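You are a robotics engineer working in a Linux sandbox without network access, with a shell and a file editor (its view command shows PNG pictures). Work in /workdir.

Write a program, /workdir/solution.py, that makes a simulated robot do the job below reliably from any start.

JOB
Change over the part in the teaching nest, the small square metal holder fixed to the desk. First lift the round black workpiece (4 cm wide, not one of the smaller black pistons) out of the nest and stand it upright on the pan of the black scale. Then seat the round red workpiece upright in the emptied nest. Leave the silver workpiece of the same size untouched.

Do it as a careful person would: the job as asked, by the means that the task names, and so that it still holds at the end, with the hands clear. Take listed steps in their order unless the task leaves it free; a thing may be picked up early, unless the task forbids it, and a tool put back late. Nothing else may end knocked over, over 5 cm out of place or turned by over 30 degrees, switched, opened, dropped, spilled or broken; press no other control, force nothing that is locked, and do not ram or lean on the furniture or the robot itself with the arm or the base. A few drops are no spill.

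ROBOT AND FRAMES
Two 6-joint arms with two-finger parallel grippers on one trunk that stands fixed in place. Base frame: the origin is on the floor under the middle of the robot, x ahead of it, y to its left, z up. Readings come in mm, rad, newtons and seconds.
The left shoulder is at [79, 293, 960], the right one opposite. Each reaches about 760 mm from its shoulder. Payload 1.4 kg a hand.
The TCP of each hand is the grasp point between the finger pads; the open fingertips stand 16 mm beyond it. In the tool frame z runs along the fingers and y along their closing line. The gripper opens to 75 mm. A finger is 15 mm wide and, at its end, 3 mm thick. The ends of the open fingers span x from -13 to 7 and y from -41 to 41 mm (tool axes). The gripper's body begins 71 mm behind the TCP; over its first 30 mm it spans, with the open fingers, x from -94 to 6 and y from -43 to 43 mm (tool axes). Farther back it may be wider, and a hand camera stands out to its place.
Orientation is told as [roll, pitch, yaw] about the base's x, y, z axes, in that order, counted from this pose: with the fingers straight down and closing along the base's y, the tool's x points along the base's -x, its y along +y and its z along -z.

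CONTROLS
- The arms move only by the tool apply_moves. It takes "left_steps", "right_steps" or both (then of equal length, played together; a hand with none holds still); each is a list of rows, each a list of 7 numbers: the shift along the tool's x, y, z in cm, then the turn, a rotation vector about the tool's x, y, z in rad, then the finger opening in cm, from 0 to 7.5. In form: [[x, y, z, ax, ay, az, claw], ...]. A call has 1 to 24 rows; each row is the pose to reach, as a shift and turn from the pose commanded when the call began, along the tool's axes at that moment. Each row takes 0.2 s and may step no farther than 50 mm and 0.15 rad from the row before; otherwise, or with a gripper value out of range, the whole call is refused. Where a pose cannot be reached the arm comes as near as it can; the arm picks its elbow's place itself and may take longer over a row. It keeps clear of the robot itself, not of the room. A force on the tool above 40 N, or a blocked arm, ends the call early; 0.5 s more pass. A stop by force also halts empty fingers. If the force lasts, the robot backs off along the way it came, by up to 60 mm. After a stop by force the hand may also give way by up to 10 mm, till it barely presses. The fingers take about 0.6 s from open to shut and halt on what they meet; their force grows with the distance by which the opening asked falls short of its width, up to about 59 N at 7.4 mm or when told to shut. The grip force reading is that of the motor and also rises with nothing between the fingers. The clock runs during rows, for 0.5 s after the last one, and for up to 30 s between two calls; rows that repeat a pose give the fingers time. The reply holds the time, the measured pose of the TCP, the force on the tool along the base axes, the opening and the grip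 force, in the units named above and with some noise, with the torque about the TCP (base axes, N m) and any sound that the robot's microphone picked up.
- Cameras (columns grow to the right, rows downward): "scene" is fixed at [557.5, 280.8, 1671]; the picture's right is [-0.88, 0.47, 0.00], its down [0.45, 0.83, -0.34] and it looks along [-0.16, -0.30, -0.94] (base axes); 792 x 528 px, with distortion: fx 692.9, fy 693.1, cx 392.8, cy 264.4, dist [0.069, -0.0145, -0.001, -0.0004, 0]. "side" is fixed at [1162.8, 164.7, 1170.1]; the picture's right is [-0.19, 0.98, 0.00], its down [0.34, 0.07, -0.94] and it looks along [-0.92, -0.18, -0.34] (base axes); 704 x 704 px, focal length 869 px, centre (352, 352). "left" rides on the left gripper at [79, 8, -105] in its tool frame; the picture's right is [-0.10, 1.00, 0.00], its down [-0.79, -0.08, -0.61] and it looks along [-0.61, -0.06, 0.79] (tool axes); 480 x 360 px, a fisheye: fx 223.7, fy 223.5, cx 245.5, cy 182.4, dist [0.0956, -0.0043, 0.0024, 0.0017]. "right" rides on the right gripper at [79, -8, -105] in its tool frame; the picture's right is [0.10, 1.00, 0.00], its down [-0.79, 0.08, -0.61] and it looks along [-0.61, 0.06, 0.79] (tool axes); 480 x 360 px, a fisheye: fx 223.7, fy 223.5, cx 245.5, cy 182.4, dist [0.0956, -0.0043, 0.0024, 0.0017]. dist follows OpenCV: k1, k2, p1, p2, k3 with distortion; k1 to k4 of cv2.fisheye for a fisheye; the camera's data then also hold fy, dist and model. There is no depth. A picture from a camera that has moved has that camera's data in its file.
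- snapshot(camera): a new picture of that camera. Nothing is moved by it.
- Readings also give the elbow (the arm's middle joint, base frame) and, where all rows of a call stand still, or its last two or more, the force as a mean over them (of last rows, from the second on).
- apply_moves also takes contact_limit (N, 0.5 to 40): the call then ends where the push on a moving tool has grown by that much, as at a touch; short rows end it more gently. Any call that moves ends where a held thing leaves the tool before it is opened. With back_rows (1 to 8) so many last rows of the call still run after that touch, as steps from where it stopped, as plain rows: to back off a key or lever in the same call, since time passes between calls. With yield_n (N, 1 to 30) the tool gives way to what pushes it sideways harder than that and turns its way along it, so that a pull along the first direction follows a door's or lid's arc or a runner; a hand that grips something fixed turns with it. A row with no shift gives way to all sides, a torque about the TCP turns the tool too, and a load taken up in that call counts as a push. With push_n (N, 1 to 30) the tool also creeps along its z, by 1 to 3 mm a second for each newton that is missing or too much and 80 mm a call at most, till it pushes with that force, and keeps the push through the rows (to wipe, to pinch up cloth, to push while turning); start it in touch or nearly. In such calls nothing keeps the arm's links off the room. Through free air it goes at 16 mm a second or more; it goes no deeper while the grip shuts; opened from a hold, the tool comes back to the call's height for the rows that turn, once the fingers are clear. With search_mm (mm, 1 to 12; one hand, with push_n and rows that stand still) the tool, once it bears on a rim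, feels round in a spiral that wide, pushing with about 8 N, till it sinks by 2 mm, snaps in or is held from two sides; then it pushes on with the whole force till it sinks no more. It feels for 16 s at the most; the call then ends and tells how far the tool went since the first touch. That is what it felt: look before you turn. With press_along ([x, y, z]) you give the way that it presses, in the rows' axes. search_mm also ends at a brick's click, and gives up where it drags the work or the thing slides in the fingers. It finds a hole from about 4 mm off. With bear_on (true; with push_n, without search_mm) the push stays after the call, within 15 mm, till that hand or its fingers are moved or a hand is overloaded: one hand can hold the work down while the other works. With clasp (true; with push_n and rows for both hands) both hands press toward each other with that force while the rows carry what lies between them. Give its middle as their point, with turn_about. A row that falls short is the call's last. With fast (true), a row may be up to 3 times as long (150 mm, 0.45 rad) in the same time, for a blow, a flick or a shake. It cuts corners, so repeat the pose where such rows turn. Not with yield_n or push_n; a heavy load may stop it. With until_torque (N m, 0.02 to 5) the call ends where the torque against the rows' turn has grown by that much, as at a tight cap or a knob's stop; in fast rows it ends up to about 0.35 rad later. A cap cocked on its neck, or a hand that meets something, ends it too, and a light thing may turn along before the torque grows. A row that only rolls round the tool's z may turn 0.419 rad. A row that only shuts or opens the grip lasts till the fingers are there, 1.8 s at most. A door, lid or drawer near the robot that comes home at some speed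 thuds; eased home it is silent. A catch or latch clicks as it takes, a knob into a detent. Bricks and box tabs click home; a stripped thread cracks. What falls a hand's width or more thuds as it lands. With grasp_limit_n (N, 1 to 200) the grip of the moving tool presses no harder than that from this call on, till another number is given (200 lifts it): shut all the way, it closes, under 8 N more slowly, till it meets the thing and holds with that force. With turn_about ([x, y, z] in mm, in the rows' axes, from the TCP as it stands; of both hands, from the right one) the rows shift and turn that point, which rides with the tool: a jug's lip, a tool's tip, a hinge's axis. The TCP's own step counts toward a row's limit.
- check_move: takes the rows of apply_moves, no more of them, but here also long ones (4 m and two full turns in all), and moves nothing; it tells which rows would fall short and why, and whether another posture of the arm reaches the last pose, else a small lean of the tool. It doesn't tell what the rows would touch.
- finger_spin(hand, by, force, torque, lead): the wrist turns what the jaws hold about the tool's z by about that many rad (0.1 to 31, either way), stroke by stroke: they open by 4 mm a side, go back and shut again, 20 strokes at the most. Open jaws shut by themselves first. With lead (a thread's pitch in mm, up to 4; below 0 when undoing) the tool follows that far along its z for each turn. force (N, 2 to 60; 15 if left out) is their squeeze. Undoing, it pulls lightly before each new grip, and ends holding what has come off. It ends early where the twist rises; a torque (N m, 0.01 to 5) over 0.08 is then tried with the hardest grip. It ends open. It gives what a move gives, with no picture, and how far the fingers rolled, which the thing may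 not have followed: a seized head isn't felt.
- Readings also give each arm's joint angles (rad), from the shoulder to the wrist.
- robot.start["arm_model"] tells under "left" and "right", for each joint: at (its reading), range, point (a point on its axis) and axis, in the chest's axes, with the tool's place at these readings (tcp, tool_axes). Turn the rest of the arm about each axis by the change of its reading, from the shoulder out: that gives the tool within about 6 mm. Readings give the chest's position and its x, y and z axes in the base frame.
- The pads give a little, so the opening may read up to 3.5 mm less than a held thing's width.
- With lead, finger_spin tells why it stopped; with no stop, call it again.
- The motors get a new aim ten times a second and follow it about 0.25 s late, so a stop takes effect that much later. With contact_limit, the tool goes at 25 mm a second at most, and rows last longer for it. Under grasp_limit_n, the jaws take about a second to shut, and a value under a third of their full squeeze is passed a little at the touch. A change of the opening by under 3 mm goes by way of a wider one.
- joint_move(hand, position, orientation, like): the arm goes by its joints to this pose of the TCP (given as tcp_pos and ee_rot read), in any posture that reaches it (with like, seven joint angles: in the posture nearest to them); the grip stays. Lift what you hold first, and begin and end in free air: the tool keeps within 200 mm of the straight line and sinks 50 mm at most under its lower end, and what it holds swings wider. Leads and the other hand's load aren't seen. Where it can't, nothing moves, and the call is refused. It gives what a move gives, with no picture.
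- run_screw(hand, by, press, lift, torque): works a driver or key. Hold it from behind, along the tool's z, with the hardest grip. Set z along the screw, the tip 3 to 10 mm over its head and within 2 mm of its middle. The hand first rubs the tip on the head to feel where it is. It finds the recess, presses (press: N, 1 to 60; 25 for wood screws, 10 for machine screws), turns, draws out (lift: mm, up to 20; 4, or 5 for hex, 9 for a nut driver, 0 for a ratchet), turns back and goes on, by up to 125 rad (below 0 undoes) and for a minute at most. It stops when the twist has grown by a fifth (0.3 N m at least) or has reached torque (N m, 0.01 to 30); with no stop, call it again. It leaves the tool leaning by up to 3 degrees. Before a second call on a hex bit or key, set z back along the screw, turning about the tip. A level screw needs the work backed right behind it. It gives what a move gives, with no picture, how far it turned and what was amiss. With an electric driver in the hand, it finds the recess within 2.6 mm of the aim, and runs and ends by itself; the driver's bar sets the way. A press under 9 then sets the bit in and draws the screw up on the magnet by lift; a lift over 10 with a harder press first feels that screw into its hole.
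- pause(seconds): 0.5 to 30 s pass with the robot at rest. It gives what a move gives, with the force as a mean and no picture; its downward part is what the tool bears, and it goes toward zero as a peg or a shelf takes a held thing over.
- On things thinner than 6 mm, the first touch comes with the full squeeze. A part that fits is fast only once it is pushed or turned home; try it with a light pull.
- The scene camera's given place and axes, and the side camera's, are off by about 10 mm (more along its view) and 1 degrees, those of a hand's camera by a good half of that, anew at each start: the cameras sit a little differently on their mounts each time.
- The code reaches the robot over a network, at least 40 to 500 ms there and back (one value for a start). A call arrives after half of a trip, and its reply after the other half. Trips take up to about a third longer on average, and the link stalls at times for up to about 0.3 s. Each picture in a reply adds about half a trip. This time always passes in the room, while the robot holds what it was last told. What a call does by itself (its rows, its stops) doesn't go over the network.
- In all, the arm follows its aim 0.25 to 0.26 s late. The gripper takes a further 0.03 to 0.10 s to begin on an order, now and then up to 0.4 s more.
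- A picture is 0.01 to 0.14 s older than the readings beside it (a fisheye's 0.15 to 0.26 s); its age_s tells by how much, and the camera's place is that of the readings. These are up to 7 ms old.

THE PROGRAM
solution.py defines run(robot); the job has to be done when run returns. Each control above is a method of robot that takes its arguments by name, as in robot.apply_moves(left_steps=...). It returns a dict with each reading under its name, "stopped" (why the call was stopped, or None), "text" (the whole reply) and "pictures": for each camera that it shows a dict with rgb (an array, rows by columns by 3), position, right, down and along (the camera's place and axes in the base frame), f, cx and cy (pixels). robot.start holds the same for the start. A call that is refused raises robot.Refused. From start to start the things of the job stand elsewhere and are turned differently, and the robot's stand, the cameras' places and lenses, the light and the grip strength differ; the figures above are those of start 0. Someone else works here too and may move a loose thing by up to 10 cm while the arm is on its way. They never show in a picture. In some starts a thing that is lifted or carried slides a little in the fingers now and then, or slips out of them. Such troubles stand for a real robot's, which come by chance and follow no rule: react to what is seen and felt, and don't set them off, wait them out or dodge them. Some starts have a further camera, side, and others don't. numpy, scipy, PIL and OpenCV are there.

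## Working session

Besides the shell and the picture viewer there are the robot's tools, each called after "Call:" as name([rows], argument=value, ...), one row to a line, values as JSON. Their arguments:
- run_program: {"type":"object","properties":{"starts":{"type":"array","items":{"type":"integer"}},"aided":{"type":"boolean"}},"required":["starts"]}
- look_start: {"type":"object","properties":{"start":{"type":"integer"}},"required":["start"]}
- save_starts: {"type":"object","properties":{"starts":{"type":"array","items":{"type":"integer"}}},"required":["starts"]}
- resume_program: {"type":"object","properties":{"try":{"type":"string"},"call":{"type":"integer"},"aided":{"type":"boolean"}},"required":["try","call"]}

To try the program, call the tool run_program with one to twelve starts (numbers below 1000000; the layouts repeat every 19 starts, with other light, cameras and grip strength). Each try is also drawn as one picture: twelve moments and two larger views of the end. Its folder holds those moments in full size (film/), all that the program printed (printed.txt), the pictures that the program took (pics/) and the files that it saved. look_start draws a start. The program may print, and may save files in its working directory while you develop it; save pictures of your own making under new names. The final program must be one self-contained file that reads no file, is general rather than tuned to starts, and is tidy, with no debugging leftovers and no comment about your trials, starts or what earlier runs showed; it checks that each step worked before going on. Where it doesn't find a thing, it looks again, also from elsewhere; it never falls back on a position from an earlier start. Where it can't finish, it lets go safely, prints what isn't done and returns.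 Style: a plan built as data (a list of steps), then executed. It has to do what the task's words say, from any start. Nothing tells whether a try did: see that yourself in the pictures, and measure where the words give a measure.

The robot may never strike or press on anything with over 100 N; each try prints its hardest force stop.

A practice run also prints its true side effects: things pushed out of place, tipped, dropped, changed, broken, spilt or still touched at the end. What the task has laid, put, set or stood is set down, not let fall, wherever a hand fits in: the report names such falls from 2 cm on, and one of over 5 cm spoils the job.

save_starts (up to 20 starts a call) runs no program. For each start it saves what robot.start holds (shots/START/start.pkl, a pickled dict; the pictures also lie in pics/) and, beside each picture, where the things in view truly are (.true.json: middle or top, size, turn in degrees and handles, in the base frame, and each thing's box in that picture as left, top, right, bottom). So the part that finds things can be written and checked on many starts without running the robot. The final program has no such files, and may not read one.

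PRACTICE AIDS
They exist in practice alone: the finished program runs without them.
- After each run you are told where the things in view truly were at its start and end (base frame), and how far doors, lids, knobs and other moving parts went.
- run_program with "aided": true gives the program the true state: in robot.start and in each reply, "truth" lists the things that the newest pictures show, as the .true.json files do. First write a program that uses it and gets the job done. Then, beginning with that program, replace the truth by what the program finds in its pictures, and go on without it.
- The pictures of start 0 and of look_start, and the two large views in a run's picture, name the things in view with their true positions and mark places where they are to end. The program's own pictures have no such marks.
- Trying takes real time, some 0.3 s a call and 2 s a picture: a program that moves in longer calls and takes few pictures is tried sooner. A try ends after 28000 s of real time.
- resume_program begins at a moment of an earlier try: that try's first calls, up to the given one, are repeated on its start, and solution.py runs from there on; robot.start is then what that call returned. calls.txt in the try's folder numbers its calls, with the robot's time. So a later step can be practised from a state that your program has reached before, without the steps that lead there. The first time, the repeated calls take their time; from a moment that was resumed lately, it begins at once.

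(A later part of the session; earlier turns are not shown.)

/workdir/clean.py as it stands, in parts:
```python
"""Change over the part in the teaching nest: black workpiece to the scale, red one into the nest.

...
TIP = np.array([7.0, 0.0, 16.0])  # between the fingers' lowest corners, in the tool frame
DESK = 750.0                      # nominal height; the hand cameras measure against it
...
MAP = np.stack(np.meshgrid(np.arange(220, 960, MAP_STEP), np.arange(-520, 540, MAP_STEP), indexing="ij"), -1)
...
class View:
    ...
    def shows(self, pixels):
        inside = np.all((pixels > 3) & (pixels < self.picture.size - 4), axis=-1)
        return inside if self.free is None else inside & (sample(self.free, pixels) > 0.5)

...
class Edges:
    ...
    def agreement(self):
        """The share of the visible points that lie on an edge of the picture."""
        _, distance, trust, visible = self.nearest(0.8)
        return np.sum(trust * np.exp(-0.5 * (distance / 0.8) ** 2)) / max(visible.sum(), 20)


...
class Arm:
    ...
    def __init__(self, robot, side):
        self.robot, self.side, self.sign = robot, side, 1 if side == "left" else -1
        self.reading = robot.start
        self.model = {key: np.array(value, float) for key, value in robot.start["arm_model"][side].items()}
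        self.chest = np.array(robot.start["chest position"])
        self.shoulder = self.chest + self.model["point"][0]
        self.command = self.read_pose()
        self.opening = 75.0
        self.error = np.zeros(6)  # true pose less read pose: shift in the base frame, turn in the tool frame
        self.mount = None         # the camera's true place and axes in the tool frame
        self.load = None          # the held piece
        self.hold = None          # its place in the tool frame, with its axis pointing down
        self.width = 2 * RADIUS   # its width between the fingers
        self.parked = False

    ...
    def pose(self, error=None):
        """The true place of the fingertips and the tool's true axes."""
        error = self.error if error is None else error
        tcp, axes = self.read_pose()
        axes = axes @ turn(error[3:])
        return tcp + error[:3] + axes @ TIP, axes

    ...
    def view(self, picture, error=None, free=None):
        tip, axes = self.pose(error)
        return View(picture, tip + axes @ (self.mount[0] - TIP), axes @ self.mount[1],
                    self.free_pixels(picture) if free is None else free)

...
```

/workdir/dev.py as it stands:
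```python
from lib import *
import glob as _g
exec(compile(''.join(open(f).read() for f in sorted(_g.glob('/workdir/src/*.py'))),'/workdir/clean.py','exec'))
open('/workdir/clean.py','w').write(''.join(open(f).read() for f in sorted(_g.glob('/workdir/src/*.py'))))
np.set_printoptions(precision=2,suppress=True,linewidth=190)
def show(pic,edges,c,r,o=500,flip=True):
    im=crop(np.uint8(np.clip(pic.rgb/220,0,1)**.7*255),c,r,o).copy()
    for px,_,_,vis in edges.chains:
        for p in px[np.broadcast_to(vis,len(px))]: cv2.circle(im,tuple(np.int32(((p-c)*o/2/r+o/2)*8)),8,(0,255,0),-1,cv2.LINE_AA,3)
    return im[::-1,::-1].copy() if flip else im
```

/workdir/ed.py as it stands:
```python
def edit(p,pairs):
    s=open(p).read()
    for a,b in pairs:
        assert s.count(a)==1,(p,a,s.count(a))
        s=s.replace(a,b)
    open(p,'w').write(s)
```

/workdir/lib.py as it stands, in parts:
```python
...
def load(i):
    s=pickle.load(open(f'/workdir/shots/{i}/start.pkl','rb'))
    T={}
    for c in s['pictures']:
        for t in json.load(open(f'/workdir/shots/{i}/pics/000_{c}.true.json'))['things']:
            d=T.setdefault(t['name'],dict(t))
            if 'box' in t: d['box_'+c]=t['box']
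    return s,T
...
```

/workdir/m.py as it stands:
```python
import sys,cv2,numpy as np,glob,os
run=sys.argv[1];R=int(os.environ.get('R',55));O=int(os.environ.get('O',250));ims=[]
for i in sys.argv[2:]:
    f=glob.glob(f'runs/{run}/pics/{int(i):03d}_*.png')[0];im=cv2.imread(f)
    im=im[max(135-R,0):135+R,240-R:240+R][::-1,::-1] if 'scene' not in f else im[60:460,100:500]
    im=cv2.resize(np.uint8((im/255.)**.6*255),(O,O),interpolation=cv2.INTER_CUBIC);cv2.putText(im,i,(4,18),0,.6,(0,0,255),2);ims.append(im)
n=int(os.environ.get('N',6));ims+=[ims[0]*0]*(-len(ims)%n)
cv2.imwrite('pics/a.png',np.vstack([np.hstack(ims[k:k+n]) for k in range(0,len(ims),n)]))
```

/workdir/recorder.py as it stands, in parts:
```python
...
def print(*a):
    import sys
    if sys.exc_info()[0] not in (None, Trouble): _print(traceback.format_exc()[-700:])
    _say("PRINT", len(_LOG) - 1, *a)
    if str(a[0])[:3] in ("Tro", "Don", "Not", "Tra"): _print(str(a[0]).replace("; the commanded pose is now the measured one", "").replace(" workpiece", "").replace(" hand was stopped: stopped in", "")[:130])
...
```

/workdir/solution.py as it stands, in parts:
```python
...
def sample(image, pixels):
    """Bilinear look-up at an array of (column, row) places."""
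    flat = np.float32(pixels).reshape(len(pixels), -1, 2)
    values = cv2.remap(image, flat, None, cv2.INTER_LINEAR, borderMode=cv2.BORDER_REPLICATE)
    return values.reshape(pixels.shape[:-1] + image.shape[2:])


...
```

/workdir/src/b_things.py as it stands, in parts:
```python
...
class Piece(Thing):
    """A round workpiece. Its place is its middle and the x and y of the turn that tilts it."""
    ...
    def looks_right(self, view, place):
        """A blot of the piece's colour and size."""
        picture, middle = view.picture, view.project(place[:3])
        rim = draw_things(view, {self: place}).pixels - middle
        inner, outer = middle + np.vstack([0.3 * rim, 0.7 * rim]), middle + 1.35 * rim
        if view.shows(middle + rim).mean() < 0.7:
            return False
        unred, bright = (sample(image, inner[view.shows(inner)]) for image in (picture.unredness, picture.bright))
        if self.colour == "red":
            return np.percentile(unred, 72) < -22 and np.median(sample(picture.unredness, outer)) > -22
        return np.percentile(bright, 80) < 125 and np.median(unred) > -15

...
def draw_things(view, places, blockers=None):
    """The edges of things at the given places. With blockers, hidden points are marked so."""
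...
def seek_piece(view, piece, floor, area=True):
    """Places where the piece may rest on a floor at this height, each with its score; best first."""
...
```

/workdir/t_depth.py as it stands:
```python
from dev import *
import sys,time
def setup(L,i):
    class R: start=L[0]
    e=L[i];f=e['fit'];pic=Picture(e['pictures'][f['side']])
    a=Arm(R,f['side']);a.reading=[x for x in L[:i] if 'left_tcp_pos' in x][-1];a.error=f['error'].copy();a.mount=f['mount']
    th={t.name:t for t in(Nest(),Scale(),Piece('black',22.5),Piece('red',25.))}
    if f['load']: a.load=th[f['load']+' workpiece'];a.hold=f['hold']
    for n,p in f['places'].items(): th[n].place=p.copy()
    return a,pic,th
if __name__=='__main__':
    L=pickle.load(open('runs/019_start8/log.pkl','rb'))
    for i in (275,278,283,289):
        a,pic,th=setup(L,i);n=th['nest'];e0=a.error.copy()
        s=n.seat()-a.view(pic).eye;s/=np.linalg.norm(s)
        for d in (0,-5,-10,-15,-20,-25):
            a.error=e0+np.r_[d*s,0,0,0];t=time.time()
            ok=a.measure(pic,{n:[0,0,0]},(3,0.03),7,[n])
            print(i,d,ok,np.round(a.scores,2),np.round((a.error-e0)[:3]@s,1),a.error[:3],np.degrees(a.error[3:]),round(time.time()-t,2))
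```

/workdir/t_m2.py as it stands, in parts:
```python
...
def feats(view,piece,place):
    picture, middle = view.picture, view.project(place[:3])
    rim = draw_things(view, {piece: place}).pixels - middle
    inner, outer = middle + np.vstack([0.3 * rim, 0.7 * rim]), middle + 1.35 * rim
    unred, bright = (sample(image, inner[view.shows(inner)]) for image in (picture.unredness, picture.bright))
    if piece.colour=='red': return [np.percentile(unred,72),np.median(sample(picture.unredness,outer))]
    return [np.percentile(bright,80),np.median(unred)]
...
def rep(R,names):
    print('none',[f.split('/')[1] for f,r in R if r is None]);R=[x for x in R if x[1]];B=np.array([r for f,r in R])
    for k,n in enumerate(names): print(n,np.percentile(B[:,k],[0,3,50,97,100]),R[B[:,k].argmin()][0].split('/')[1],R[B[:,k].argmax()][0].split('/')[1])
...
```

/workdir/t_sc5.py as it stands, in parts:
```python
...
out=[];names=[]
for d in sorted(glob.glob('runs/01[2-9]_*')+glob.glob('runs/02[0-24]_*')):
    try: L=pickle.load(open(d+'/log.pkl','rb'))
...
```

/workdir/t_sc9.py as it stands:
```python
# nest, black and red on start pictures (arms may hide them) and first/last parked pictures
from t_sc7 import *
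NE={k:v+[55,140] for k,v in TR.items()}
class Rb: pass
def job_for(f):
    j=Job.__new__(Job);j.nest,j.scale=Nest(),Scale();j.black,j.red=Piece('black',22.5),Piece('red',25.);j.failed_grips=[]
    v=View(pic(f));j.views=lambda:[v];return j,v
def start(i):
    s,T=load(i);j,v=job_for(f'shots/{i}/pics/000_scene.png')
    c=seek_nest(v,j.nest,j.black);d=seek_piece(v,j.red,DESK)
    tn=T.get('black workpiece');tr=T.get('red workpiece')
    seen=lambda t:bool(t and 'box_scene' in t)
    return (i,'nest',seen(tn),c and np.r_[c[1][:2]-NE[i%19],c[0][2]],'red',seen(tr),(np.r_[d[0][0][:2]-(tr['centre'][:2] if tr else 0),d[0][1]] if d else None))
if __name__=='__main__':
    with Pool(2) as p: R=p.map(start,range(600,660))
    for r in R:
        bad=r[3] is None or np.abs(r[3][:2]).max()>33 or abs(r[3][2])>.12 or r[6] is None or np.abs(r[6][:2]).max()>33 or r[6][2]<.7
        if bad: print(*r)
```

```bash
cd /workdir && cat > t_m3.py <<'EOF'
from t_m2 import *
from t_depth import setup
import t_depth
out={}
for d in sorted(glob.glob('runs/01[2-9]_*')+glob.glob('runs/02[0-29]_*')):
    try: L=pickle.load(open(d+'/log.pkl','rb'))
    except Exception: continue
    if 'arm_model' not in L[0]: continue
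    for i,e in enumerate(L):
        if 'fit' not in e or not e['fit']['ok']: continue
        a,p,th=setup(L,i);v=a.view(p);bl=[t for t in th.values() if t.place is not None]
        th['black workpiece'].on_scale=th['black workpiece'].place is not None and 772<th['black workpiece'].place[2]<792
        for t in bl:
            r=[draw_things(v,{t:t.place},bl).agreement()]
            if hasattr(t,'colour'): r+=feats(v,t,t.place)
            out.setdefault(t.name,[]).append((d+':'+str(i),r))
for n,R in out.items(): print(n,len(R));rep(R,['score','f1','f2'][:len(R[0][1])])
EOF
python t_m3.py | grep -v none
cat > t_m4.py <<'EOF'
# false black candidates if brightness were not limited: all parked scene pictures
from t_m2 import *
Piece.looks_right=lambda s,v,p: v.shows(draw_things(v,{s:p}).pixels).mean()>.7 and feats(v,s,p)[1]>-15
def one(f):
    j,v=job_for(f);st=int(f.split('/')[1].split('start')[-1]);out=[]
    for floor,least in ((DESK,.62),(788,.49)):
        near=np.linalg.norm(MAP-NE[st%19],axis=-1)<50
        for p,x in seek_piece(v,j.black,floor,near if floor>760 else ~near):
            if x>least-.05: out.append((feats(v,j.black,p)[0],x,floor,f[5:],p[:2]))
    return out
if __name__=='__main__':
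    fs={}
    for d in sorted(glob.glob('runs/*')):
        g=sorted(glob.glob(d+'/pics/*_scene.png'))
        if len(g)>3 and int(d[5:8])>=12: fs[d.split('start')[1]]=g[-3]
    with Pool(2) as p: R=sum(p.map(one,list(fs.values())),[])
    for r in sorted(R,key=lambda r:r[0])[:14]: print(round(r[0]),round(r[1],2),*r[2:])
EOF
python t_m4.py
```

```text
nest 812
score [0.37 0.52 0.7  0.79 0.84] 019_start8:310 016_start102:14
black workpiece 409
score [0.27 0.43 0.74 0.89 0.98] 020_start3:199 019_start8:190
f1 [ 19.98  23.2   41.42  63.24 119.67] 016_start100:65 020_start3:196
f2 [-0.22  0.    0.    0.    0.  ] 020_start3:203 012_start2:14
scale 397
score [0.56 0.69 0.91 0.98 0.98] 016_start100:60 016_start112:42
red workpiece 480
score [0.42 0.69 0.96 0.98 0.98] 016_start113:84 013_start7:73
f1 [-71.85 -64.64 -50.36 -32.24 -28.22] 013_start7:73 014_start4:89
f2 [-2.64 -1.46  0.    0.    0.  ] 016_start108:125 012_start2:98
76 0.67 750.0 022_start207/pics/081_scene.png [550.2  -96.29]
77 0.8 750.0 023_start388/pics/114_scene.png [ 554.39 -138.34]
77 0.75 750.0 016_start110/pics/088_scene.png [635.17 -89.88]
80 0.78 750.0 022_start202/pics/092_scene.png [587.01 -93.68]
86 0.8 750.0 022_start200/pics/113_scene.png [ 573.97 -169.77]
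86 0.68 750.0 022_start218/pics/088_scene.png [ 549.39 -157.05]
87 0.93 750.0 016_start117/pics/081_scene.png [615.99 -50.99]
88 0.64 750.0 016_start114/pics/096_scene.png [547.73 -86.18]
88 0.93 750.0 016_start113/pics/090_scene.png [ 592.98 -143.54]
90 0.81 750.0 016_start119/pics/126_scene.png [ 643.85 -109.09]
91 0.97 750.0 029_start385/pics/194_scene.png [ 651.  -121.4]
95 0.81 750.0 023_start381/pics/076_scene.png [595.9  -46.98]
162 0.54 788 023_start380/pics/080_scene.png [580.84  85.57]
167 0.46 788 022_start217/pics/085_scene.png [577.82  41.71]
```

```bash
cd /workdir && python - <<'EOF'
from ed import edit
edit('src/b_things.py',[('np.percentile(unred, 72) < -22 and np.median(sample(picture.unredness, outer)) > -22','np.percentile(unred, 72) < -18 and np.median(sample(picture.unredness, outer)) > -18'),('np.percentile(bright, 80) < 125','np.percentile(bright, 80) < 140')])
EOF
./build.sh clean; awk 'length>120' solution.py; python -m pyflakes solution.py 2>&1 | head; cp solution.py final_c.py; rm -rf src_v30; cp -r src src_v30
```

```text
1235 solution.py
python3.13: No module named pyflakes
```

Call:
run_program(starts=[504,702,703,704,705,706,707,708,709,710,711,712])

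```text
start 504: the program ran to its end; ended at 149 s after 123 calls; force stops 0; side effects: none; picture: runs/030_start504/film.png
truly, at the start (base frame, mm): black workpiece middle [585.0, -15.0, 799.0], turned -90.0 degrees; parts scale pan top [548.0, -155.0, 768.0], turned -90.0 degrees; red workpiece middle [431.0, 33.0, 762.0], turned -165.0 degrees; teaching nest on the desk top [585.0, -15.0, 788.0], turned -90.0 degrees; silver workpiece middle [337.0, 140.0, 762.0], turned -89.0 degrees; parts scale tare button middle [444.0, -210.0, 769.0], slid to -0.0 (shut 0.0, open 2.0); parts scale middle [530.0, -155.0, 759.0], turned -90.0 degrees; marker pen middle [640.0, 50.0, 759.0], turned -2.0 degrees; silver piston middle [697.0, -85.0, 764.0], turned -90.0 degrees
truly, at the end (base frame, mm): black workpiece middle [551.0, -154.0, 779.0], turned -101.0 degrees; parts scale pan top [548.0, -155.0, 768.0], turned -90.0 degrees; red workpiece middle [585.0, -14.0, 800.0], turned -179.0 degrees; teaching nest on the desk top [585.0, -15.0, 788.0], turned -90.0 degrees; silver workpiece middle [337.0, 140.0, 762.0], turned -89.0 degrees; parts scale tare button middle [444.0, -210.0, 769.0], slid to -0.0 (shut 0.0, open 2.0); parts scale middle [530.0, -155.0, 759.0], turned -90.0 degrees
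truly, parts that move: parts scale tare button slides from 0 (shut) to 2 (open) mm: -0 at the start, -0 to -0 on the way, -0 at the end; feed key slides from 0 (shut) to 2 (open) mm: -0 at the start, -0 to -0 on the way, -0 at the end; swing key slides from 0 (shut) to 2 (open) mm: -0 at the start, -0 to -0 on the way, -0 at the end; test key slides from 0 (shut) to 2 (open) mm: -0 at the start, -0 to -0 on the way, -0 at the end; laptop space key slides from 0 (shut) to 1 (open) mm: -0 at the start, -0 to -0 on the way, -0 at the end
Done.

start 702: the program ran to its end; ended at 208 s after 143 calls; force stops 0; side effects: none; picture: runs/030_start702/film.png
truly, at the start (base frame, mm): black workpiece middle [635.0, -15.0, 799.0], turned -90.0 degrees; parts scale pan top [598.0, -155.0, 768.0], turned -90.0 degrees; red workpiece middle [543.0, 101.0, 762.0], turned -135.0 degrees; teaching nest on the desk top [635.0, -15.0, 788.0], turned -90.0 degrees; silver workpiece middle [403.0, -15.0, 762.0], turned -82.0 degrees; parts scale tare button middle [494.0, -210.0, 769.0], slid to -0.0 (shut 0.0, open 2.0); parts scale middle [580.0, -155.0, 759.0], turned -90.0 degrees
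truly, at the end (base frame, mm): black workpiece middle [602.0, -154.0, 779.0], turned -100.0 degrees; parts scale pan top [598.0, -155.0, 768.0], turned -90.0 degrees; red workpiece middle [634.0, -17.0, 800.0], turned -149.0 degrees; teaching nest on the desk top [635.0, -15.0, 788.0], turned -90.0 degrees; silver workpiece middle [403.0, -15.0, 762.0], turned -82.0 degrees; parts scale tare button middle [494.0, -210.0, 769.0], slid to -0.0 (shut 0.0, open 2.0); parts scale middle [580.0, -155.0, 759.0], turned -90.0 degrees
truly, parts that move: parts scale tare button slides from 0 (shut) to 2 (open) mm: -0 at the start, -0 to -0 on the way, -0 at the end; feed key slides from 0 (shut) to 2 (open) mm: -0 at the start, -0 to -0 on the way, -0 at the end; swing key slides from 0 (shut) to 2 (open) mm: -0 at the start, -0 to -0 on the way, -0 at the end
Trouble in 'pick up the red workpiece': the red workpiece isn't where it was
Done.

start 703: the program ran to its end; ended at 185 s after 119 calls; force stops 0; side effects: none; picture: runs/030_start703/film.png
truly, at the start (base frame, mm): black workpiece middle [585.0, 35.0, 799.0], turned -90.0 degrees; parts scale pan top [548.0, -105.0, 768.0], turned -90.0 degrees; red workpiece middle [483.0, 130.0, 762.0], turned -30.0 degrees; teaching nest on the desk top [585.0, 35.0, 788.0], turned -90.0 degrees; silver workpiece middle [411.0, 271.0, 762.0], turned 92.0 degrees; parts scale tare button middle [444.0, -160.0, 769.0], slid to -0.0 (shut 0.0, open 2.0); parts scale middle [530.0, -105.0, 759.0], turned -90.0 degrees; marker pen middle [640.0, 100.0, 759.0], turned -2.0 degrees
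truly, at the end (base frame, mm): black workpiece middle [551.0, -104.0, 779.0], turned -97.0 degrees; parts scale pan top [548.0, -105.0, 768.0], turned -90.0 degrees; red workpiece middle [586.0, 34.0, 800.0], turned -35.0 degrees; teaching nest on the desk top [585.0, 35.0, 788.0], turned -90.0 degrees; silver workpiece middle [411.0, 271.0, 762.0], turned 92.0 degrees; parts scale tare button middle [444.0, -160.0, 769.0], slid to -0.0 (shut 0.0, open 2.0); parts scale middle [530.0, -105.0, 759.0], turned -90.0 degrees; cross screwdriver middle [585.0, -540.0, 765.0], turned -87.0 degrees
truly, parts that move: parts scale tare button slides from 0 (shut) to 2 (open) mm: -0 at the start, -0 to -0 on the way, -0 at the end; feed key slides from 0 (shut) to 2 (open) mm: -0 at the start, -0 to -0 on the way, -0 at the end; swing key slides from 0 (shut) to 2 (open) mm: -0 at the start, -0 to -0 on the way, -0 at the end; test key slides from 0 (shut) to 2 (open) mm: -0 at the start, -0 to -0 on the way, -0 at the end
Done.

start 704: the program ran to its end; ended at 165 s after 114 calls; force stops 0; side effects: none; picture: runs/030_start704/film.png
truly, at the start (base frame, mm): black workpiece middle [635.0, 85.0, 799.0], turned -90.0 degrees; parts scale pan top [598.0, -55.0, 768.0], turned -90.0 degrees; red workpiece middle [474.0, 132.0, 762.0], turned 170.0 degrees; teaching nest on the desk top [635.0, 85.0, 788.0], turned -90.0 degrees; silver workpiece middle [516.0, 253.0, 762.0], turned 173.0 degrees; parts scale tare button middle [494.0, -110.0, 769.0], slid to -0.0 (shut 0.0, open 2.0); parts scale middle [580.0, -55.0, 759.0], turned -90.0 degrees; marker pen middle [690.0, 150.0, 759.0], turned -2.0 degrees
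truly, at the end (base frame, mm): black workpiece middle [597.0, -56.0, 779.0], turned -103.0 degrees; parts scale pan top [598.0, -55.0, 768.0], turned -90.0 degrees; red workpiece middle [637.0, 85.0, 800.0], turned 172.0 degrees; teaching nest on the desk top [635.0, 85.0, 788.0], turned -90.0 degrees; silver workpiece middle [516.0, 253.0, 762.0], turned 173.0 degrees; parts scale tare button middle [494.0, -110.0, 769.0], slid to -0.0 (shut 0.0, open 2.0)
truly, parts that move: parts scale tare button slides from 0 (shut) to 2 (open) mm: -0 at the start, -0 to -0 on the way, -0 at the end; feed key slides from 0 (shut) to 2 (open) mm: -0 at the start, -0 to -0 on the way, -0 at the end
Done.

start 705: the program ran to its end; ended at 162 s after 127 calls; force stops 0; side effects: none; picture: runs/030_start705/film.png
truly, at the start (base frame, mm): black workpiece middle [685.0, 30.0, 799.0], turned 84.0 degrees; parts scale pan top [648.0, -105.0, 768.0], turned -90.0 degrees; red workpiece middle [467.0, 51.0, 762.0], turned -68.0 degrees; teaching nest on the desk top [685.0, 35.0, 788.0], turned -90.0 degrees; silver workpiece middle [428.0, 214.0, 762.0], turned 90.0 degrees; parts scale tare button middle [544.0, -160.0, 769.0], slid to -0.0 (shut 0.0, open 2.0); parts scale middle [630.0, -105.0, 759.0], turned -90.0 degrees
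truly, at the end (base frame, mm): black workpiece middle [643.0, -105.0, 779.0], turned 70.0 degrees; parts scale pan top [648.0, -105.0, 768.0], turned -90.0 degrees; red workpiece middle [686.0, 35.0, 800.0], turned -60.0 degrees; teaching nest on the desk top [685.0, 35.0, 788.0], turned -90.0 degrees; silver workpiece middle [428.0, 214.0, 762.0], turned 90.0 degrees; parts scale tare button middle [544.0, -160.0, 769.0], slid to -0.0 (shut 0.0, open 2.0)
truly, parts that move: parts scale tare button slides from 0 (shut) to 2 (open) mm: -0 at the start, -0 to -0 on the way, -0 at the end; feed key slides from 0 (shut) to 2 (open) mm: -0 at the start, -0 to -0 on the way, -0 at the end
Done.

start 706: the program ran to its end; ended at 162 s after 115 calls; force stops 0; side effects: none; picture: runs/030_start706/film.png
truly, at the start (base frame, mm): black workpiece middle [635.0, 85.0, 799.0], turned -90.0 degrees; parts scale pan top [598.0, -55.0, 768.0], turned -90.0 degrees; red workpiece middle [502.0, 269.0, 762.0], turned 36.0 degrees; teaching nest on the desk top [635.0, 85.0, 788.0], turned -90.0 degrees; silver workpiece middle [561.0, 162.0, 762.0], turned -53.0 degrees; parts scale tare button middle [494.0, -110.0, 769.0], slid to -0.0 (shut 0.0, open 2.0); parts scale middle [580.0, -55.0, 759.0], turned -90.0 degrees
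truly, at the end (base frame, mm): black workpiece middle [596.0, -55.0, 779.0], turned -103.0 degrees; parts scale pan top [598.0, -55.0, 768.0], turned -90.0 degrees; red workpiece middle [635.0, 85.0, 800.0], turned 10.0 degrees; teaching nest on the desk top [635.0, 85.0, 788.0], turned -90.0 degrees; silver workpiece middle [561.0, 162.0, 762.0], turned -53.0 degrees; parts scale tare button middle [494.0, -110.0, 769.0], slid to -0.0 (shut 0.0, open 2.0)
truly, parts that move: parts scale tare button slides from 0 (shut) to 2 (open) mm: -0 at the start, -0 to -0 on the way, -0 at the end; feed key slides from 0 (shut) to 2 (open) mm: -0 at the start, -0 to -0 on the way, -0 at the end
Done.

start 707: the program ran to its end; ended at 254 s after 205 calls; force stops 0; side effects: black workpiece was let fall 4 cm into its place; picture: runs/030_start707/film.png
truly, at the start (base frame, mm): black workpiece middle [635.0, 35.0, 799.0], turned -90.0 degrees; parts scale pan top [598.0, -105.0, 768.0], turned -90.0 degrees; red workpiece middle [400.0, 99.0, 762.0], turned 55.0 degrees; teaching nest on the desk top [635.0, 35.0, 788.0], turned -90.0 degrees; silver workpiece middle [473.0, 163.0, 762.0], turned -169.0 degrees; parts scale tare button middle [494.0, -160.0, 769.0], slid to -0.0 (shut 0.0, open 2.0); parts scale middle [580.0, -105.0, 759.0], turned -90.0 degrees; marker pen middle [690.0, 100.0, 759.0], turned -2.0 degrees
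truly, at the end (base frame, mm): black workpiece middle [601.0, -106.0, 779.0], turned -98.0 degrees; parts scale pan top [598.0, -105.0, 768.0], turned -90.0 degrees; red workpiece middle [635.0, 34.0, 800.0], turned 84.0 degrees; teaching nest on the desk top [635.0, 35.0, 788.0], turned -90.0 degrees; silver workpiece middle [473.0, 163.0, 762.0], turned -169.0 degrees; parts scale tare button middle [494.0, -160.0, 769.0], slid to -0.0 (shut 0.0, open 2.0)
truly, parts that move: parts scale tare button slides from 0 (shut) to 2 (open) mm: -0 at the start, -0 to -0 on the way, -0 at the end; feed key slides from 0 (shut) to 2 (open) mm: -0 at the start, -0 to -0 on the way, -0 at the end; swing key slides from 0 (shut) to 2 (open) mm: -0 at the start, -0 to -0 on the way, -0 at the end
Trouble in 'stand the black workpiece on the scale': the right hand was stopped: stopped in row 15 (right hand): the held thing left the tool; the commanded pose is now the measured one
Trouble in 'stand the black workpiece on the scale': the fingers don't hold the black workpiece
Trouble in 'pick up the red workpiece': the fingers don't hold the red workpiece
Done.

start 708: the program ran to its end; ended at 176 s after 122 calls; force stops 0; side effects: none; picture: runs/030_start708/film.png
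truly, at the start (base frame, mm): black workpiece middle [685.0, 35.0, 799.0], turned -90.0 degrees; parts scale pan top [648.0, -105.0, 768.0], turned -90.0 degrees; red workpiece middle [635.0, 161.0, 762.0], turned 71.0 degrees; teaching nest on the desk top [685.0, 35.0, 788.0], turned -90.0 degrees; silver workpiece middle [548.0, 223.0, 762.0], turned 135.0 degrees; parts scale tare button middle [544.0, -160.0, 769.0], slid to -0.0 (shut 0.0, open 2.0); parts scale middle [630.0, -105.0, 759.0], turned -90.0 degrees
truly, at the end (base frame, mm): black workpiece middle [653.0, -104.0, 779.0], turned -99.0 degrees; parts scale pan top [648.0, -105.0, 768.0], turned -90.0 degrees; red workpiece middle [684.0, 38.0, 800.0], turned 59.0 degrees; teaching nest on the desk top [685.0, 35.0, 788.0], turned -90.0 degrees; silver workpiece middle [548.0, 223.0, 762.0], turned 135.0 degrees; parts scale tare button middle [544.0, -160.0, 769.0], slid to -0.0 (shut 0.0, open 2.0)
truly, parts that move: parts scale tare button slides from 0 (shut) to 2 (open) mm: -0 at the start, -0 to -0 on the way, -0 at the end; feed key slides from 0 (shut) to 2 (open) mm: -0 at the start, -0 to -0 on the way, -0 at the end; swing key slides from 0 (shut) to 2 (open) mm: -0 at the start, -0 to -0 on the way, -0 at the end
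Done.

start 709: the program ran to its end; ended at 185 s after 124 calls; force stops 0; side effects: none; picture: runs/030_start709/film.png
truly, at the start (base frame, mm): black workpiece middle [635.0, 85.0, 799.0], turned -90.0 degrees; parts scale pan top [598.0, -55.0, 768.0], turned -90.0 degrees; red workpiece middle [511.0, 272.0, 762.0], turned -35.0 degrees; teaching nest on the desk top [635.0, 85.0, 788.0], turned -90.0 degrees; silver workpiece middle [523.0, 178.0, 762.0], turned -179.0 degrees; parts scale tare button middle [494.0, -110.0, 769.0], slid to -0.0 (shut 0.0, open 2.0); parts scale middle [580.0, -55.0, 759.0], turned -90.0 degrees
truly, at the end (base frame, mm): black workpiece middle [598.0, -57.0, 779.0], turned -103.0 degrees; parts scale pan top [598.0, -55.0, 768.0], turned -90.0 degrees; red workpiece middle [634.0, 84.0, 800.0], turned -52.0 degrees; teaching nest on the desk top [635.0, 85.0, 788.0], turned -90.0 degrees; silver workpiece middle [523.0, 178.0, 762.0], turned -179.0 degrees; parts scale tare button middle [494.0, -110.0, 769.0], slid to -0.0 (shut 0.0, open 2.0)
truly, parts that move: parts scale tare button slides from 0 (shut) to 2 (open) mm: -0 at the start, -0 to -0 on the way, -0 at the end; feed key slides from 0 (shut) to 2 (open) mm: -0 at the start, -0 to -0 on the way, -0 at the end
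Done.

start 710: the program ran to its end; ended at 172 s after 122 calls; force stops 0; side effects: none; picture: runs/030_start710/film.png
truly, at the start (base frame, mm): black workpiece middle [685.0, 85.0, 799.0], turned -90.0 degrees; parts scale pan top [648.0, -55.0, 768.0], turned -90.0 degrees; red workpiece middle [438.0, 80.0, 762.0], turned 14.0 degrees; teaching nest on the desk top [685.0, 85.0, 788.0], turned -90.0 degrees; silver workpiece middle [489.0, 346.0, 762.0], turned 42.0 degrees; parts scale tare button middle [544.0, -110.0, 769.0], slid to -0.0 (shut 0.0, open 2.0); parts scale middle [630.0, -55.0, 759.0], turned -90.0 degrees
truly, at the end (base frame, mm): black workpiece middle [643.0, -56.0, 779.0], turned -102.0 degrees; parts scale pan top [648.0, -55.0, 768.0], turned -90.0 degrees; red workpiece middle [686.0, 85.0, 800.0], turned 5.0 degrees; teaching nest on the desk top [685.0, 85.0, 788.0], turned -90.0 degrees; silver workpiece middle [489.0, 346.0, 762.0], turned 42.0 degrees; parts scale tare button middle [544.0, -110.0, 769.0], slid to -0.0 (shut 0.0, open 2.0)
truly, parts that move: parts scale tare button slides from 0 (shut) to 2 (open) mm: -0 at the start, -0 to -0 on the way, -0 at the end; feed key slides from 0 (shut) to 2 (open) mm: -0 at the start, -0 to -0 on the way, -0 at the end
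Done.

start 711: the program ran to its end; ended at 229 s after 169 calls; force stops 0; side effects: none; picture: runs/030_start711/film.png
truly, at the start (base frame, mm): black workpiece middle [585.0, -15.0, 799.0], turned -90.0 degrees; parts scale pan top [548.0, -155.0, 768.0], turned -90.0 degrees; red workpiece middle [436.0, 129.0, 762.0], turned -91.0 degrees; teaching nest on the desk top [585.0, -15.0, 788.0], turned -90.0 degrees; silver workpiece middle [375.0, 244.0, 762.0], turned -135.0 degrees; parts scale tare button middle [444.0, -210.0, 769.0], slid to -0.0 (shut 0.0, open 2.0); parts scale middle [530.0, -155.0, 759.0], turned -90.0 degrees; marker pen middle [640.0, 50.0, 759.0], turned -2.0 degrees
truly, at the end (base frame, mm): black workpiece middle [553.0, -155.0, 779.0], turned -98.0 degrees; parts scale pan top [548.0, -155.0, 768.0], turned -90.0 degrees; red workpiece middle [585.0, -17.0, 800.0], turned -101.0 degrees; teaching nest on the desk top [585.0, -15.0, 788.0], turned -90.0 degrees; silver workpiece middle [375.0, 244.0, 762.0], turned -135.0 degrees; parts scale tare button middle [444.0, -210.0, 769.0], slid to -0.0 (shut 0.0, open 2.0); parts scale middle [530.0, -155.0, 759.0], turned -90.0 degrees
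truly, parts that move: parts scale tare button slides from 0 (shut) to 2 (open) mm: -0 at the start, -0 to -0 on the way, -0 at the end; feed key slides from 0 (shut) to 2 (open) mm: -0 at the start, -0 to -0 on the way, -0 at the end; swing key slides from 0 (shut) to 2 (open) mm: -0 at the start, -0 to -0 on the way, -0 at the end; test key slides from 0 (shut) to 2 (open) mm: -0 at the start, -0 to -0 on the way, -0 at the end; laptop space key slides from 0 (shut) to 1 (open) mm: -0 at the start, -0 to -0 on the way, -0 at the end
Trouble in 'pick up the red workpiece': the red workpiece isn't where it was
Done.

start 712: the program ran to its end; ended at 223 s after 127 calls; force stops 0; side effects: none; picture: runs/030_start712/film.png
truly, at the start (base frame, mm): black workpiece middle [585.0, -15.0, 799.0], turned -90.0 degrees; parts scale pan top [548.0, -155.0, 768.0], turned -90.0 degrees; red workpiece middle [440.0, 59.0, 762.0], turned -83.0 degrees; teaching nest on the desk top [585.0, -15.0, 788.0], turned -90.0 degrees; silver workpiece middle [429.0, 198.0, 762.0], turned 28.0 degrees; parts scale tare button middle [444.0, -210.0, 769.0], slid to -0.0 (shut 0.0, open 2.0); parts scale middle [530.0, -155.0, 759.0], turned -90.0 degrees; grey workpiece pallet middle [645.0, -350.0, 756.0], turned -90.0 degrees; silver piston middle [697.0, -85.0, 764.0], turned -90.0 degrees; silver piston middle [697.0, -35.0, 764.0], turned -90.0 degrees; marker pen middle [640.0, 50.0, 759.0], turned -2.0 degrees; yellow piston tray middle [720.0, -60.0, 758.0], turned -90.0 degrees
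truly, at the end (base frame, mm): black workpiece middle [551.0, -155.0, 779.0], turned -102.0 degrees; parts scale pan top [548.0, -155.0, 768.0], turned -90.0 degrees; red workpiece middle [587.0, -14.0, 800.0], turned -98.0 degrees; teaching nest on the desk top [585.0, -15.0, 788.0], turned -90.0 degrees; silver workpiece middle [429.0, 198.0, 762.0], turned 28.0 degrees; parts scale tare button middle [444.0, -210.0, 769.0], slid to -0.0 (shut 0.0, open 2.0); parts scale middle [530.0, -155.0, 759.0], turned -90.0 degrees
truly, parts that move: parts scale tare button slides from 0 (shut) to 2 (open) mm: -0 at the start, -0 to -0 on the way, -0 at the end; test key slides from 0 (shut) to 2 (open) mm: -0 at the start, -0 to -0 on the way, -0 at the end; laptop space key slides from 0 (shut) to 1 (open) mm: -0 at the start, -0 to -0 on the way, -0 at the end; feed key slides from 0 (shut) to 2 (open) mm: -0 at the start, -0 to -0 on the way, -0 at the end; swing key slides from 0 (shut) to 2 (open) mm: -0 at the start, -0 to -0 on the way, -0 at the end
Done.
```

View /workdir/runs/030_start707/film.png

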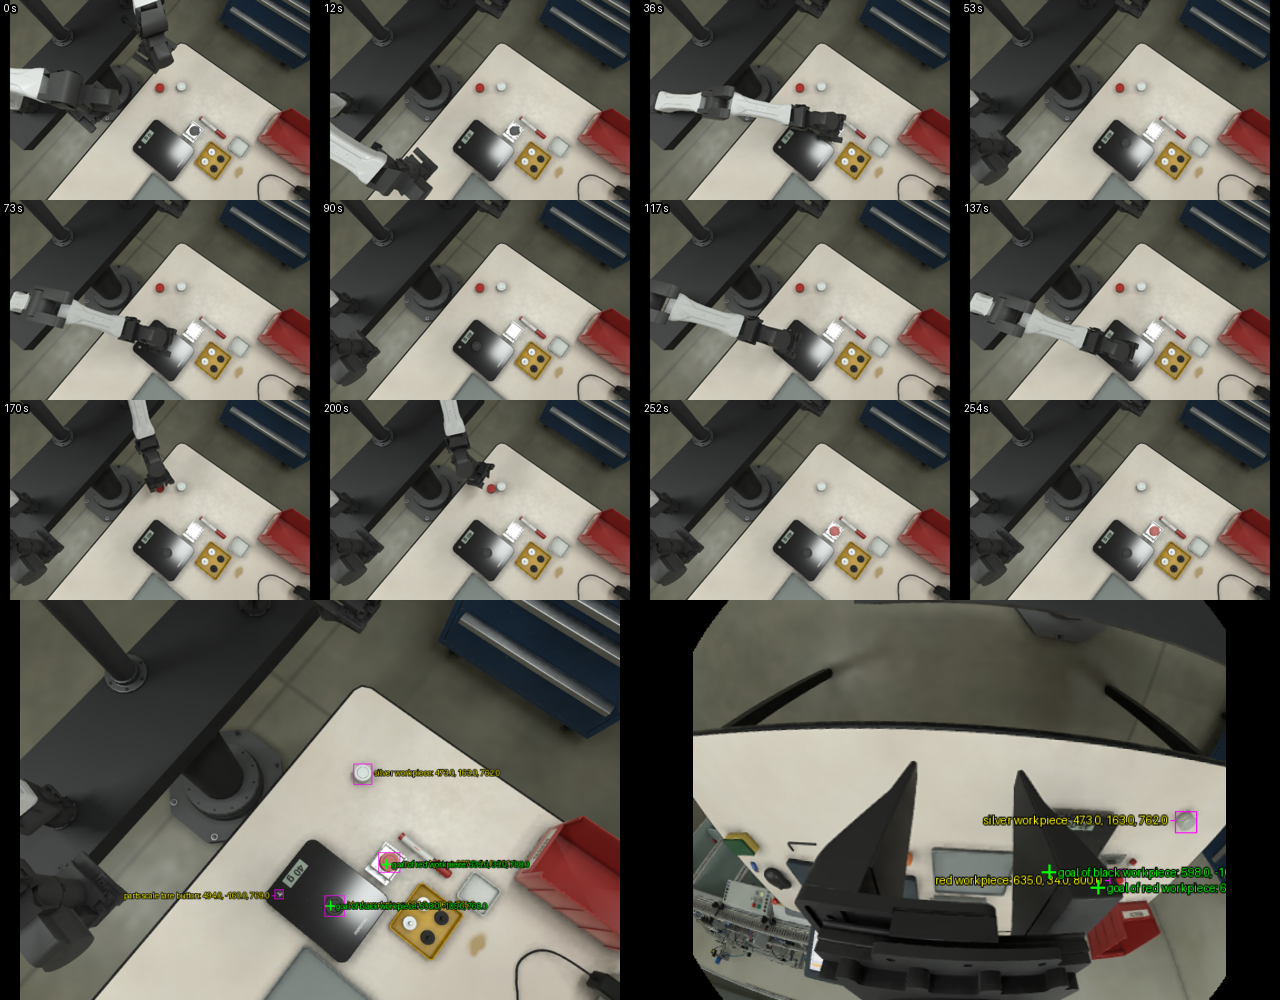

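```bash
cd /workdir; cmp solution.py final_c.py && echo same; python - <<'EOF'
import glob,json,numpy as np
snaps=[l.split() for l in open('runs/030_start707/calls.txt') if 'snapshot' in l]
fs=[f for f in sorted(glob.glob('runs/030_start707/pics/*.json')) if '/000_' not in f]
for f,s in zip(fs,snaps):
    d=json.load(open(f));print(f.split('/')[-1][:-5],s[0],s[1],np.round(d['position']),end=' | ')
EOF
```

```text
same
006_scene 5 6.3 [ 567. -110. 1703.] | 010_right 8 12.2 [ 324. -309. 1002.] | 013_right 11 14.6 [ 326. -310. 1002.] | 017_right 14 20.4 [445. -69. 927.] | 021_right 17 26.6 [498. -52. 869.] | 026_right 21 30.6 [529. -41. 851.] | 033_right 27 37.0 [532. -42. 821.] | 039_right 32 42.8 [523. -47. 854.] | 047_scene 38 53.6 [ 567. -110. 1703.] | 051_right 41 62.8 [ 393. -180.  902.] | 054_right 44 66.2 [ 431. -154.  856.] | 058_right 47 68.7 [ 454. -144.  834.] | 064_right 52 73.4 [ 460. -144.  810.] | 070_right 57 79.3 [ 451. -148.  864.] | 073_right 60 82.0 [ 437. -182.  870.] | 080_scene 66 89.7 [ 567. -110. 1703.] | 084_right 69 98.3 [ 366. -206.  901.] | 087_right 72 101.9 [ 403. -182.  857.] | 091_right 75 104.3 [ 426. -174.  833.] | 097_right 80 109.1 [ 434. -172.  811.] | 101_right 84 112.3 [ 434. -175.  810.] | 107_right 89 118.0 [ 421. -179.  866.] | 110_right 92 120.4 [ 433. -183.  879.] | 114_right 95 124.3 [ 480. -167.  849.] | 118_right 99 128.3 [ 481. -168.  835.] | 123_right 103 131.8 [ 483. -167.  826.] | 131_right 110 137.9 [ 488. -168.  816.] | 136_right 115 143.2 [ 479. -170.  846.] | 141_scene 119 149.8 [ 567. -110. 1703.] | 144_left 122 155.0 [ 327.  310. 1004.] | 147_left 125 157.3 [ 327.  309. 1003.] | 151_left 128 162.3 [223. 215. 900.] | 154_left 131 165.8 [265. 179. 858.] | 157_left 134 168.3 [286. 168. 833.] | 166_left 142 175.9 [291.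 167. 810.] | 172_left 147 182.3 [276. 178. 887.] | 178_scene 153 189.7 [ 567. -110. 1703.] | 181_left 156 196.6 [226. 116. 886.] | 185_left 159 200.1 [270. 107. 836.] | 188_left 162 202.6 [298. 115. 812.] | 193_left 167 207.4 [306. 116. 793.] | 199_left 172 213.6 [288. 118. 868.] | 202_left 175 218.3 [456. 129. 873.] | 206_left 178 224.0 [517. 103. 870.] | 211_left 183 229.3 [517. 102. 854.] | 216_left 188 234.1 [516. 101. 842.] | 224_left 195 240.3 [520. 100. 836.] | 229_left 200 245.9 [515. 104. 866.] | 234_scene 204 252.9 [ 567. -110. 1703.] | 235_scene 205 254.3 [ 567. -110. 1703.] | 
```

```bash
cd /workdir && R=75 O=210 python m.py 030_start707 33 39 58 64 70 73 101 107 114 123 131 136; sed -n 50,66p runs/030_start707/calls.txt | tr '\n' ';'; grep -l "let fall" runs/*/printed.txt | head; grep -h "left the tool\|don't hold" runs/0[12]*/printed.txt | sort | uniq -c | sort -rn | cut -c1-150 | head -20
```

```text
50 72.3 s apply_moves;51 73.4 s pause;52 73.4 s snapshot;53 74.8 s apply_moves;54 76.0 s apply_moves;55 78.2 s apply_moves;56 79.2 s pause;57 79.3 s snapshot;58 80.9 s apply_moves;59 82.0 s pause;60 82.0 s snapshot;61 83.1 s pause;62 83.9 s apply_moves;63 85.3 s apply_moves;64 88.9 s apply_moves;65 89.7 s joint_move;66 89.7 s snapshot;      6 Trouble in 'lift the black workpiece out of the nest': the fingers don't hold the black workpiece
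      4 Trouble in 'pick up the red workpiece': the left hand was stopped: stopped in row 10 (left hand): the held thing left the tool; the commanded 
      2 Trouble in 'pick up the red': the left row 10 (left hand): the held thing left the tool
      2 Trouble in 'pick up the red': the fingers don't hold the red
      2 Trouble in 'pick up the red workpiece': the fingers don't hold the red workpiece
      2 Trouble in 'lift the black out of the nest': the fingers don't hold the black
      1 Trouble in 'stand the black workpiece on the scale': the right hand was stopped: stopped in row 8 (right hand): the held thing left the tool; 
      1 Trouble in 'stand the black workpiece on the scale': the right hand was stopped: stopped in row 15 (right hand): the held thing left the tool;
      1 Trouble in 'stand the black workpiece on the scale': the right hand was stopped: stopped in row 12 (right hand): the held thing left the tool;
      1 Trouble in 'stand the black workpiece on the scale': the left hand was stopped: stopped in row 13 (left hand): the held thing left the tool; t
      1 Trouble in 'seat the red workpiece in the nest': the left hand was stopped: stopped in row 17 (left hand): the held thing left the tool; the c
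      1 Trouble in 'pick up the red': the left row 9 (left hand): the held thing left the tool
      1 Trouble in 'pick up the red workpiece': the right hand was stopped: stopped in row 10 (right hand): the held thing left the tool; the commande
      1 Trouble in 'pick up the red workpiece': the left hand was stopped: stopped in row 9 (left hand): the held thing left the tool; the commanded p
      1 Trouble in 'lift the black workpiece out of the nest': the right hand was stopped: stopped in row 10 (right hand): the held thing left the too
      1 Trouble in 'lift the black out of the nest': the right row 7 (right hand): the held thing left the tool
      1 Trouble in 'find the black workpiece': the left hand was stopped: stopped in row 1 (left hand): the held thing left the tool; the commanded po
```

View /workdir/pics/a.png

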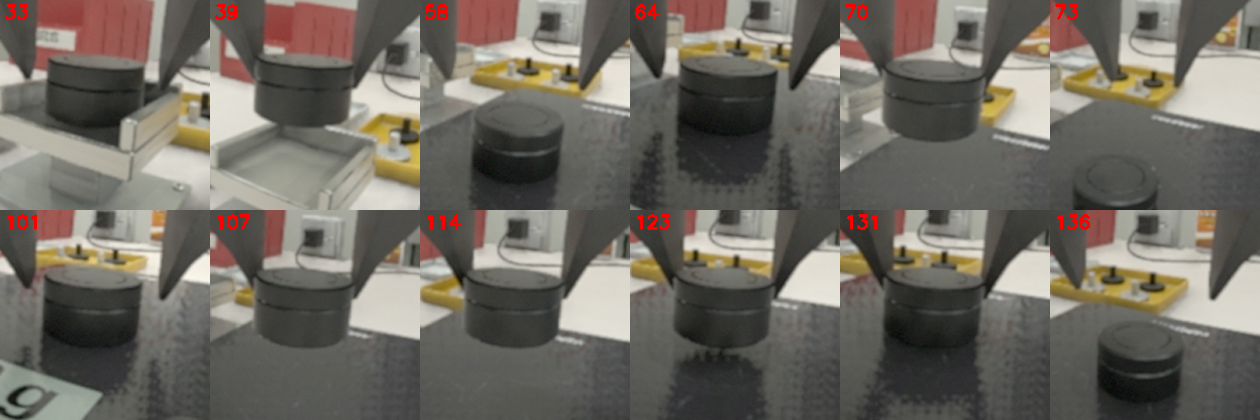

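```bash
cd /workdir && cat > t_h.py <<'EOF'
from t_depth import *
import glob
out=[]
for d in sorted(glob.glob('runs/016_*')+glob.glob('runs/022_*')+glob.glob('runs/029_*')):
    L=pickle.load(open(d+'/log.pkl','rb'))
    F=[i for i,e in enumerate(L) if 'fit' in e and e['fit']['ok']]
    sc=[i for i in F if list(L[i]['fit']['places'])==['scale']]
    if len(sc)<2 or sc[1]-sc[0]>5: continue
    g=[i for i in F if i<sc[0]][-1]
    if 'nest' not in L[g]['fit']['places']: continue
    lifted=[i for i in range(g+1,sc[0]) if L[i]['kind']=='snapshot'][-1]
    a,_,_=setup(L,g);z0=a.pose()[0]
    def at(i):
        a.reading=[x for x in L[:i] if 'left_tcp_pos' in x][-1];return a.pose()[0]-z0
    def true(i):
        b,_,_=setup(L,i);tip,ax=b.pose();return (tip+ax@(b.hold[:3]-TIP))[2]-11.25-768
    out.append([int(d[5:8]),at(lifted)[2],at(sc[0])[2],true(sc[0]),true(sc[1]),*at(lifted)[:2],*at(sc[0])[:2]])
out=np.array(out);print(len(out),'run | lift above floor | look1 above floor | look1 over pan | look2 over pan | xy lift | xy look1')
for m in (out[:,0]<20,out[:,0]>20):
    for q in (0,10,50,90,100): print(q,np.round(np.percentile(out[m],q,axis=0)))
EOF
python t_h.py; grep -n "CARRY" src/*.py
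```

```text
26 run | lift above floor | look1 above floor | look1 over pan | look2 over pan | xy lift | xy look1
0 [  16.   26.   25.   44.   34.  -19.   -7. -101. -164.]
10 [  16.   26.   30.   48.   34.  -13.   -6.  -97. -161.]
50 [  16.   28.   33.   55.   35.  -11.   -5.  -94. -153.]
90 [ 16.  33.  36.  57.  39.  -9.   5. -88. -98.]
100 [ 16.  46.  38.  58.  42.  -8.  10. -86. -95.]
0 [  22.   25.   31.   51.   33.  -12.   -6. -137. -170.]
10 [  22.   27.   32.   52.   33.  -12.   -6. -101. -163.]
50 [  22.   30.   34.   53.   37.  -10.   -4.  -97. -159.]
90 [  29.   32.   35.   57.   40.   -9.    1.  -94. -126.]
100 [ 29.  32.  36.  57.  43.  -7.   6. -85. -99.]
src/d_job.py:18:CARRY = Nest.base + GRIP_HEIGHT + 30.0  # fingertips at this height take a piece over the nest
src/d_job.py:202:        arm.rise_to(CARRY)
src/d_job.py:224:        arm.glide(np.r_[spot[:2], CARRY + 10], speed=12.0)
src/d_job.py:302:            arm.rise_to(CARRY)
src/d_job.py:303:            arm.glide(np.r_[tip[:2], CARRY + 10], axes, 12.0)
src/d_job.py:310:        arm.rise_to(CARRY)
```

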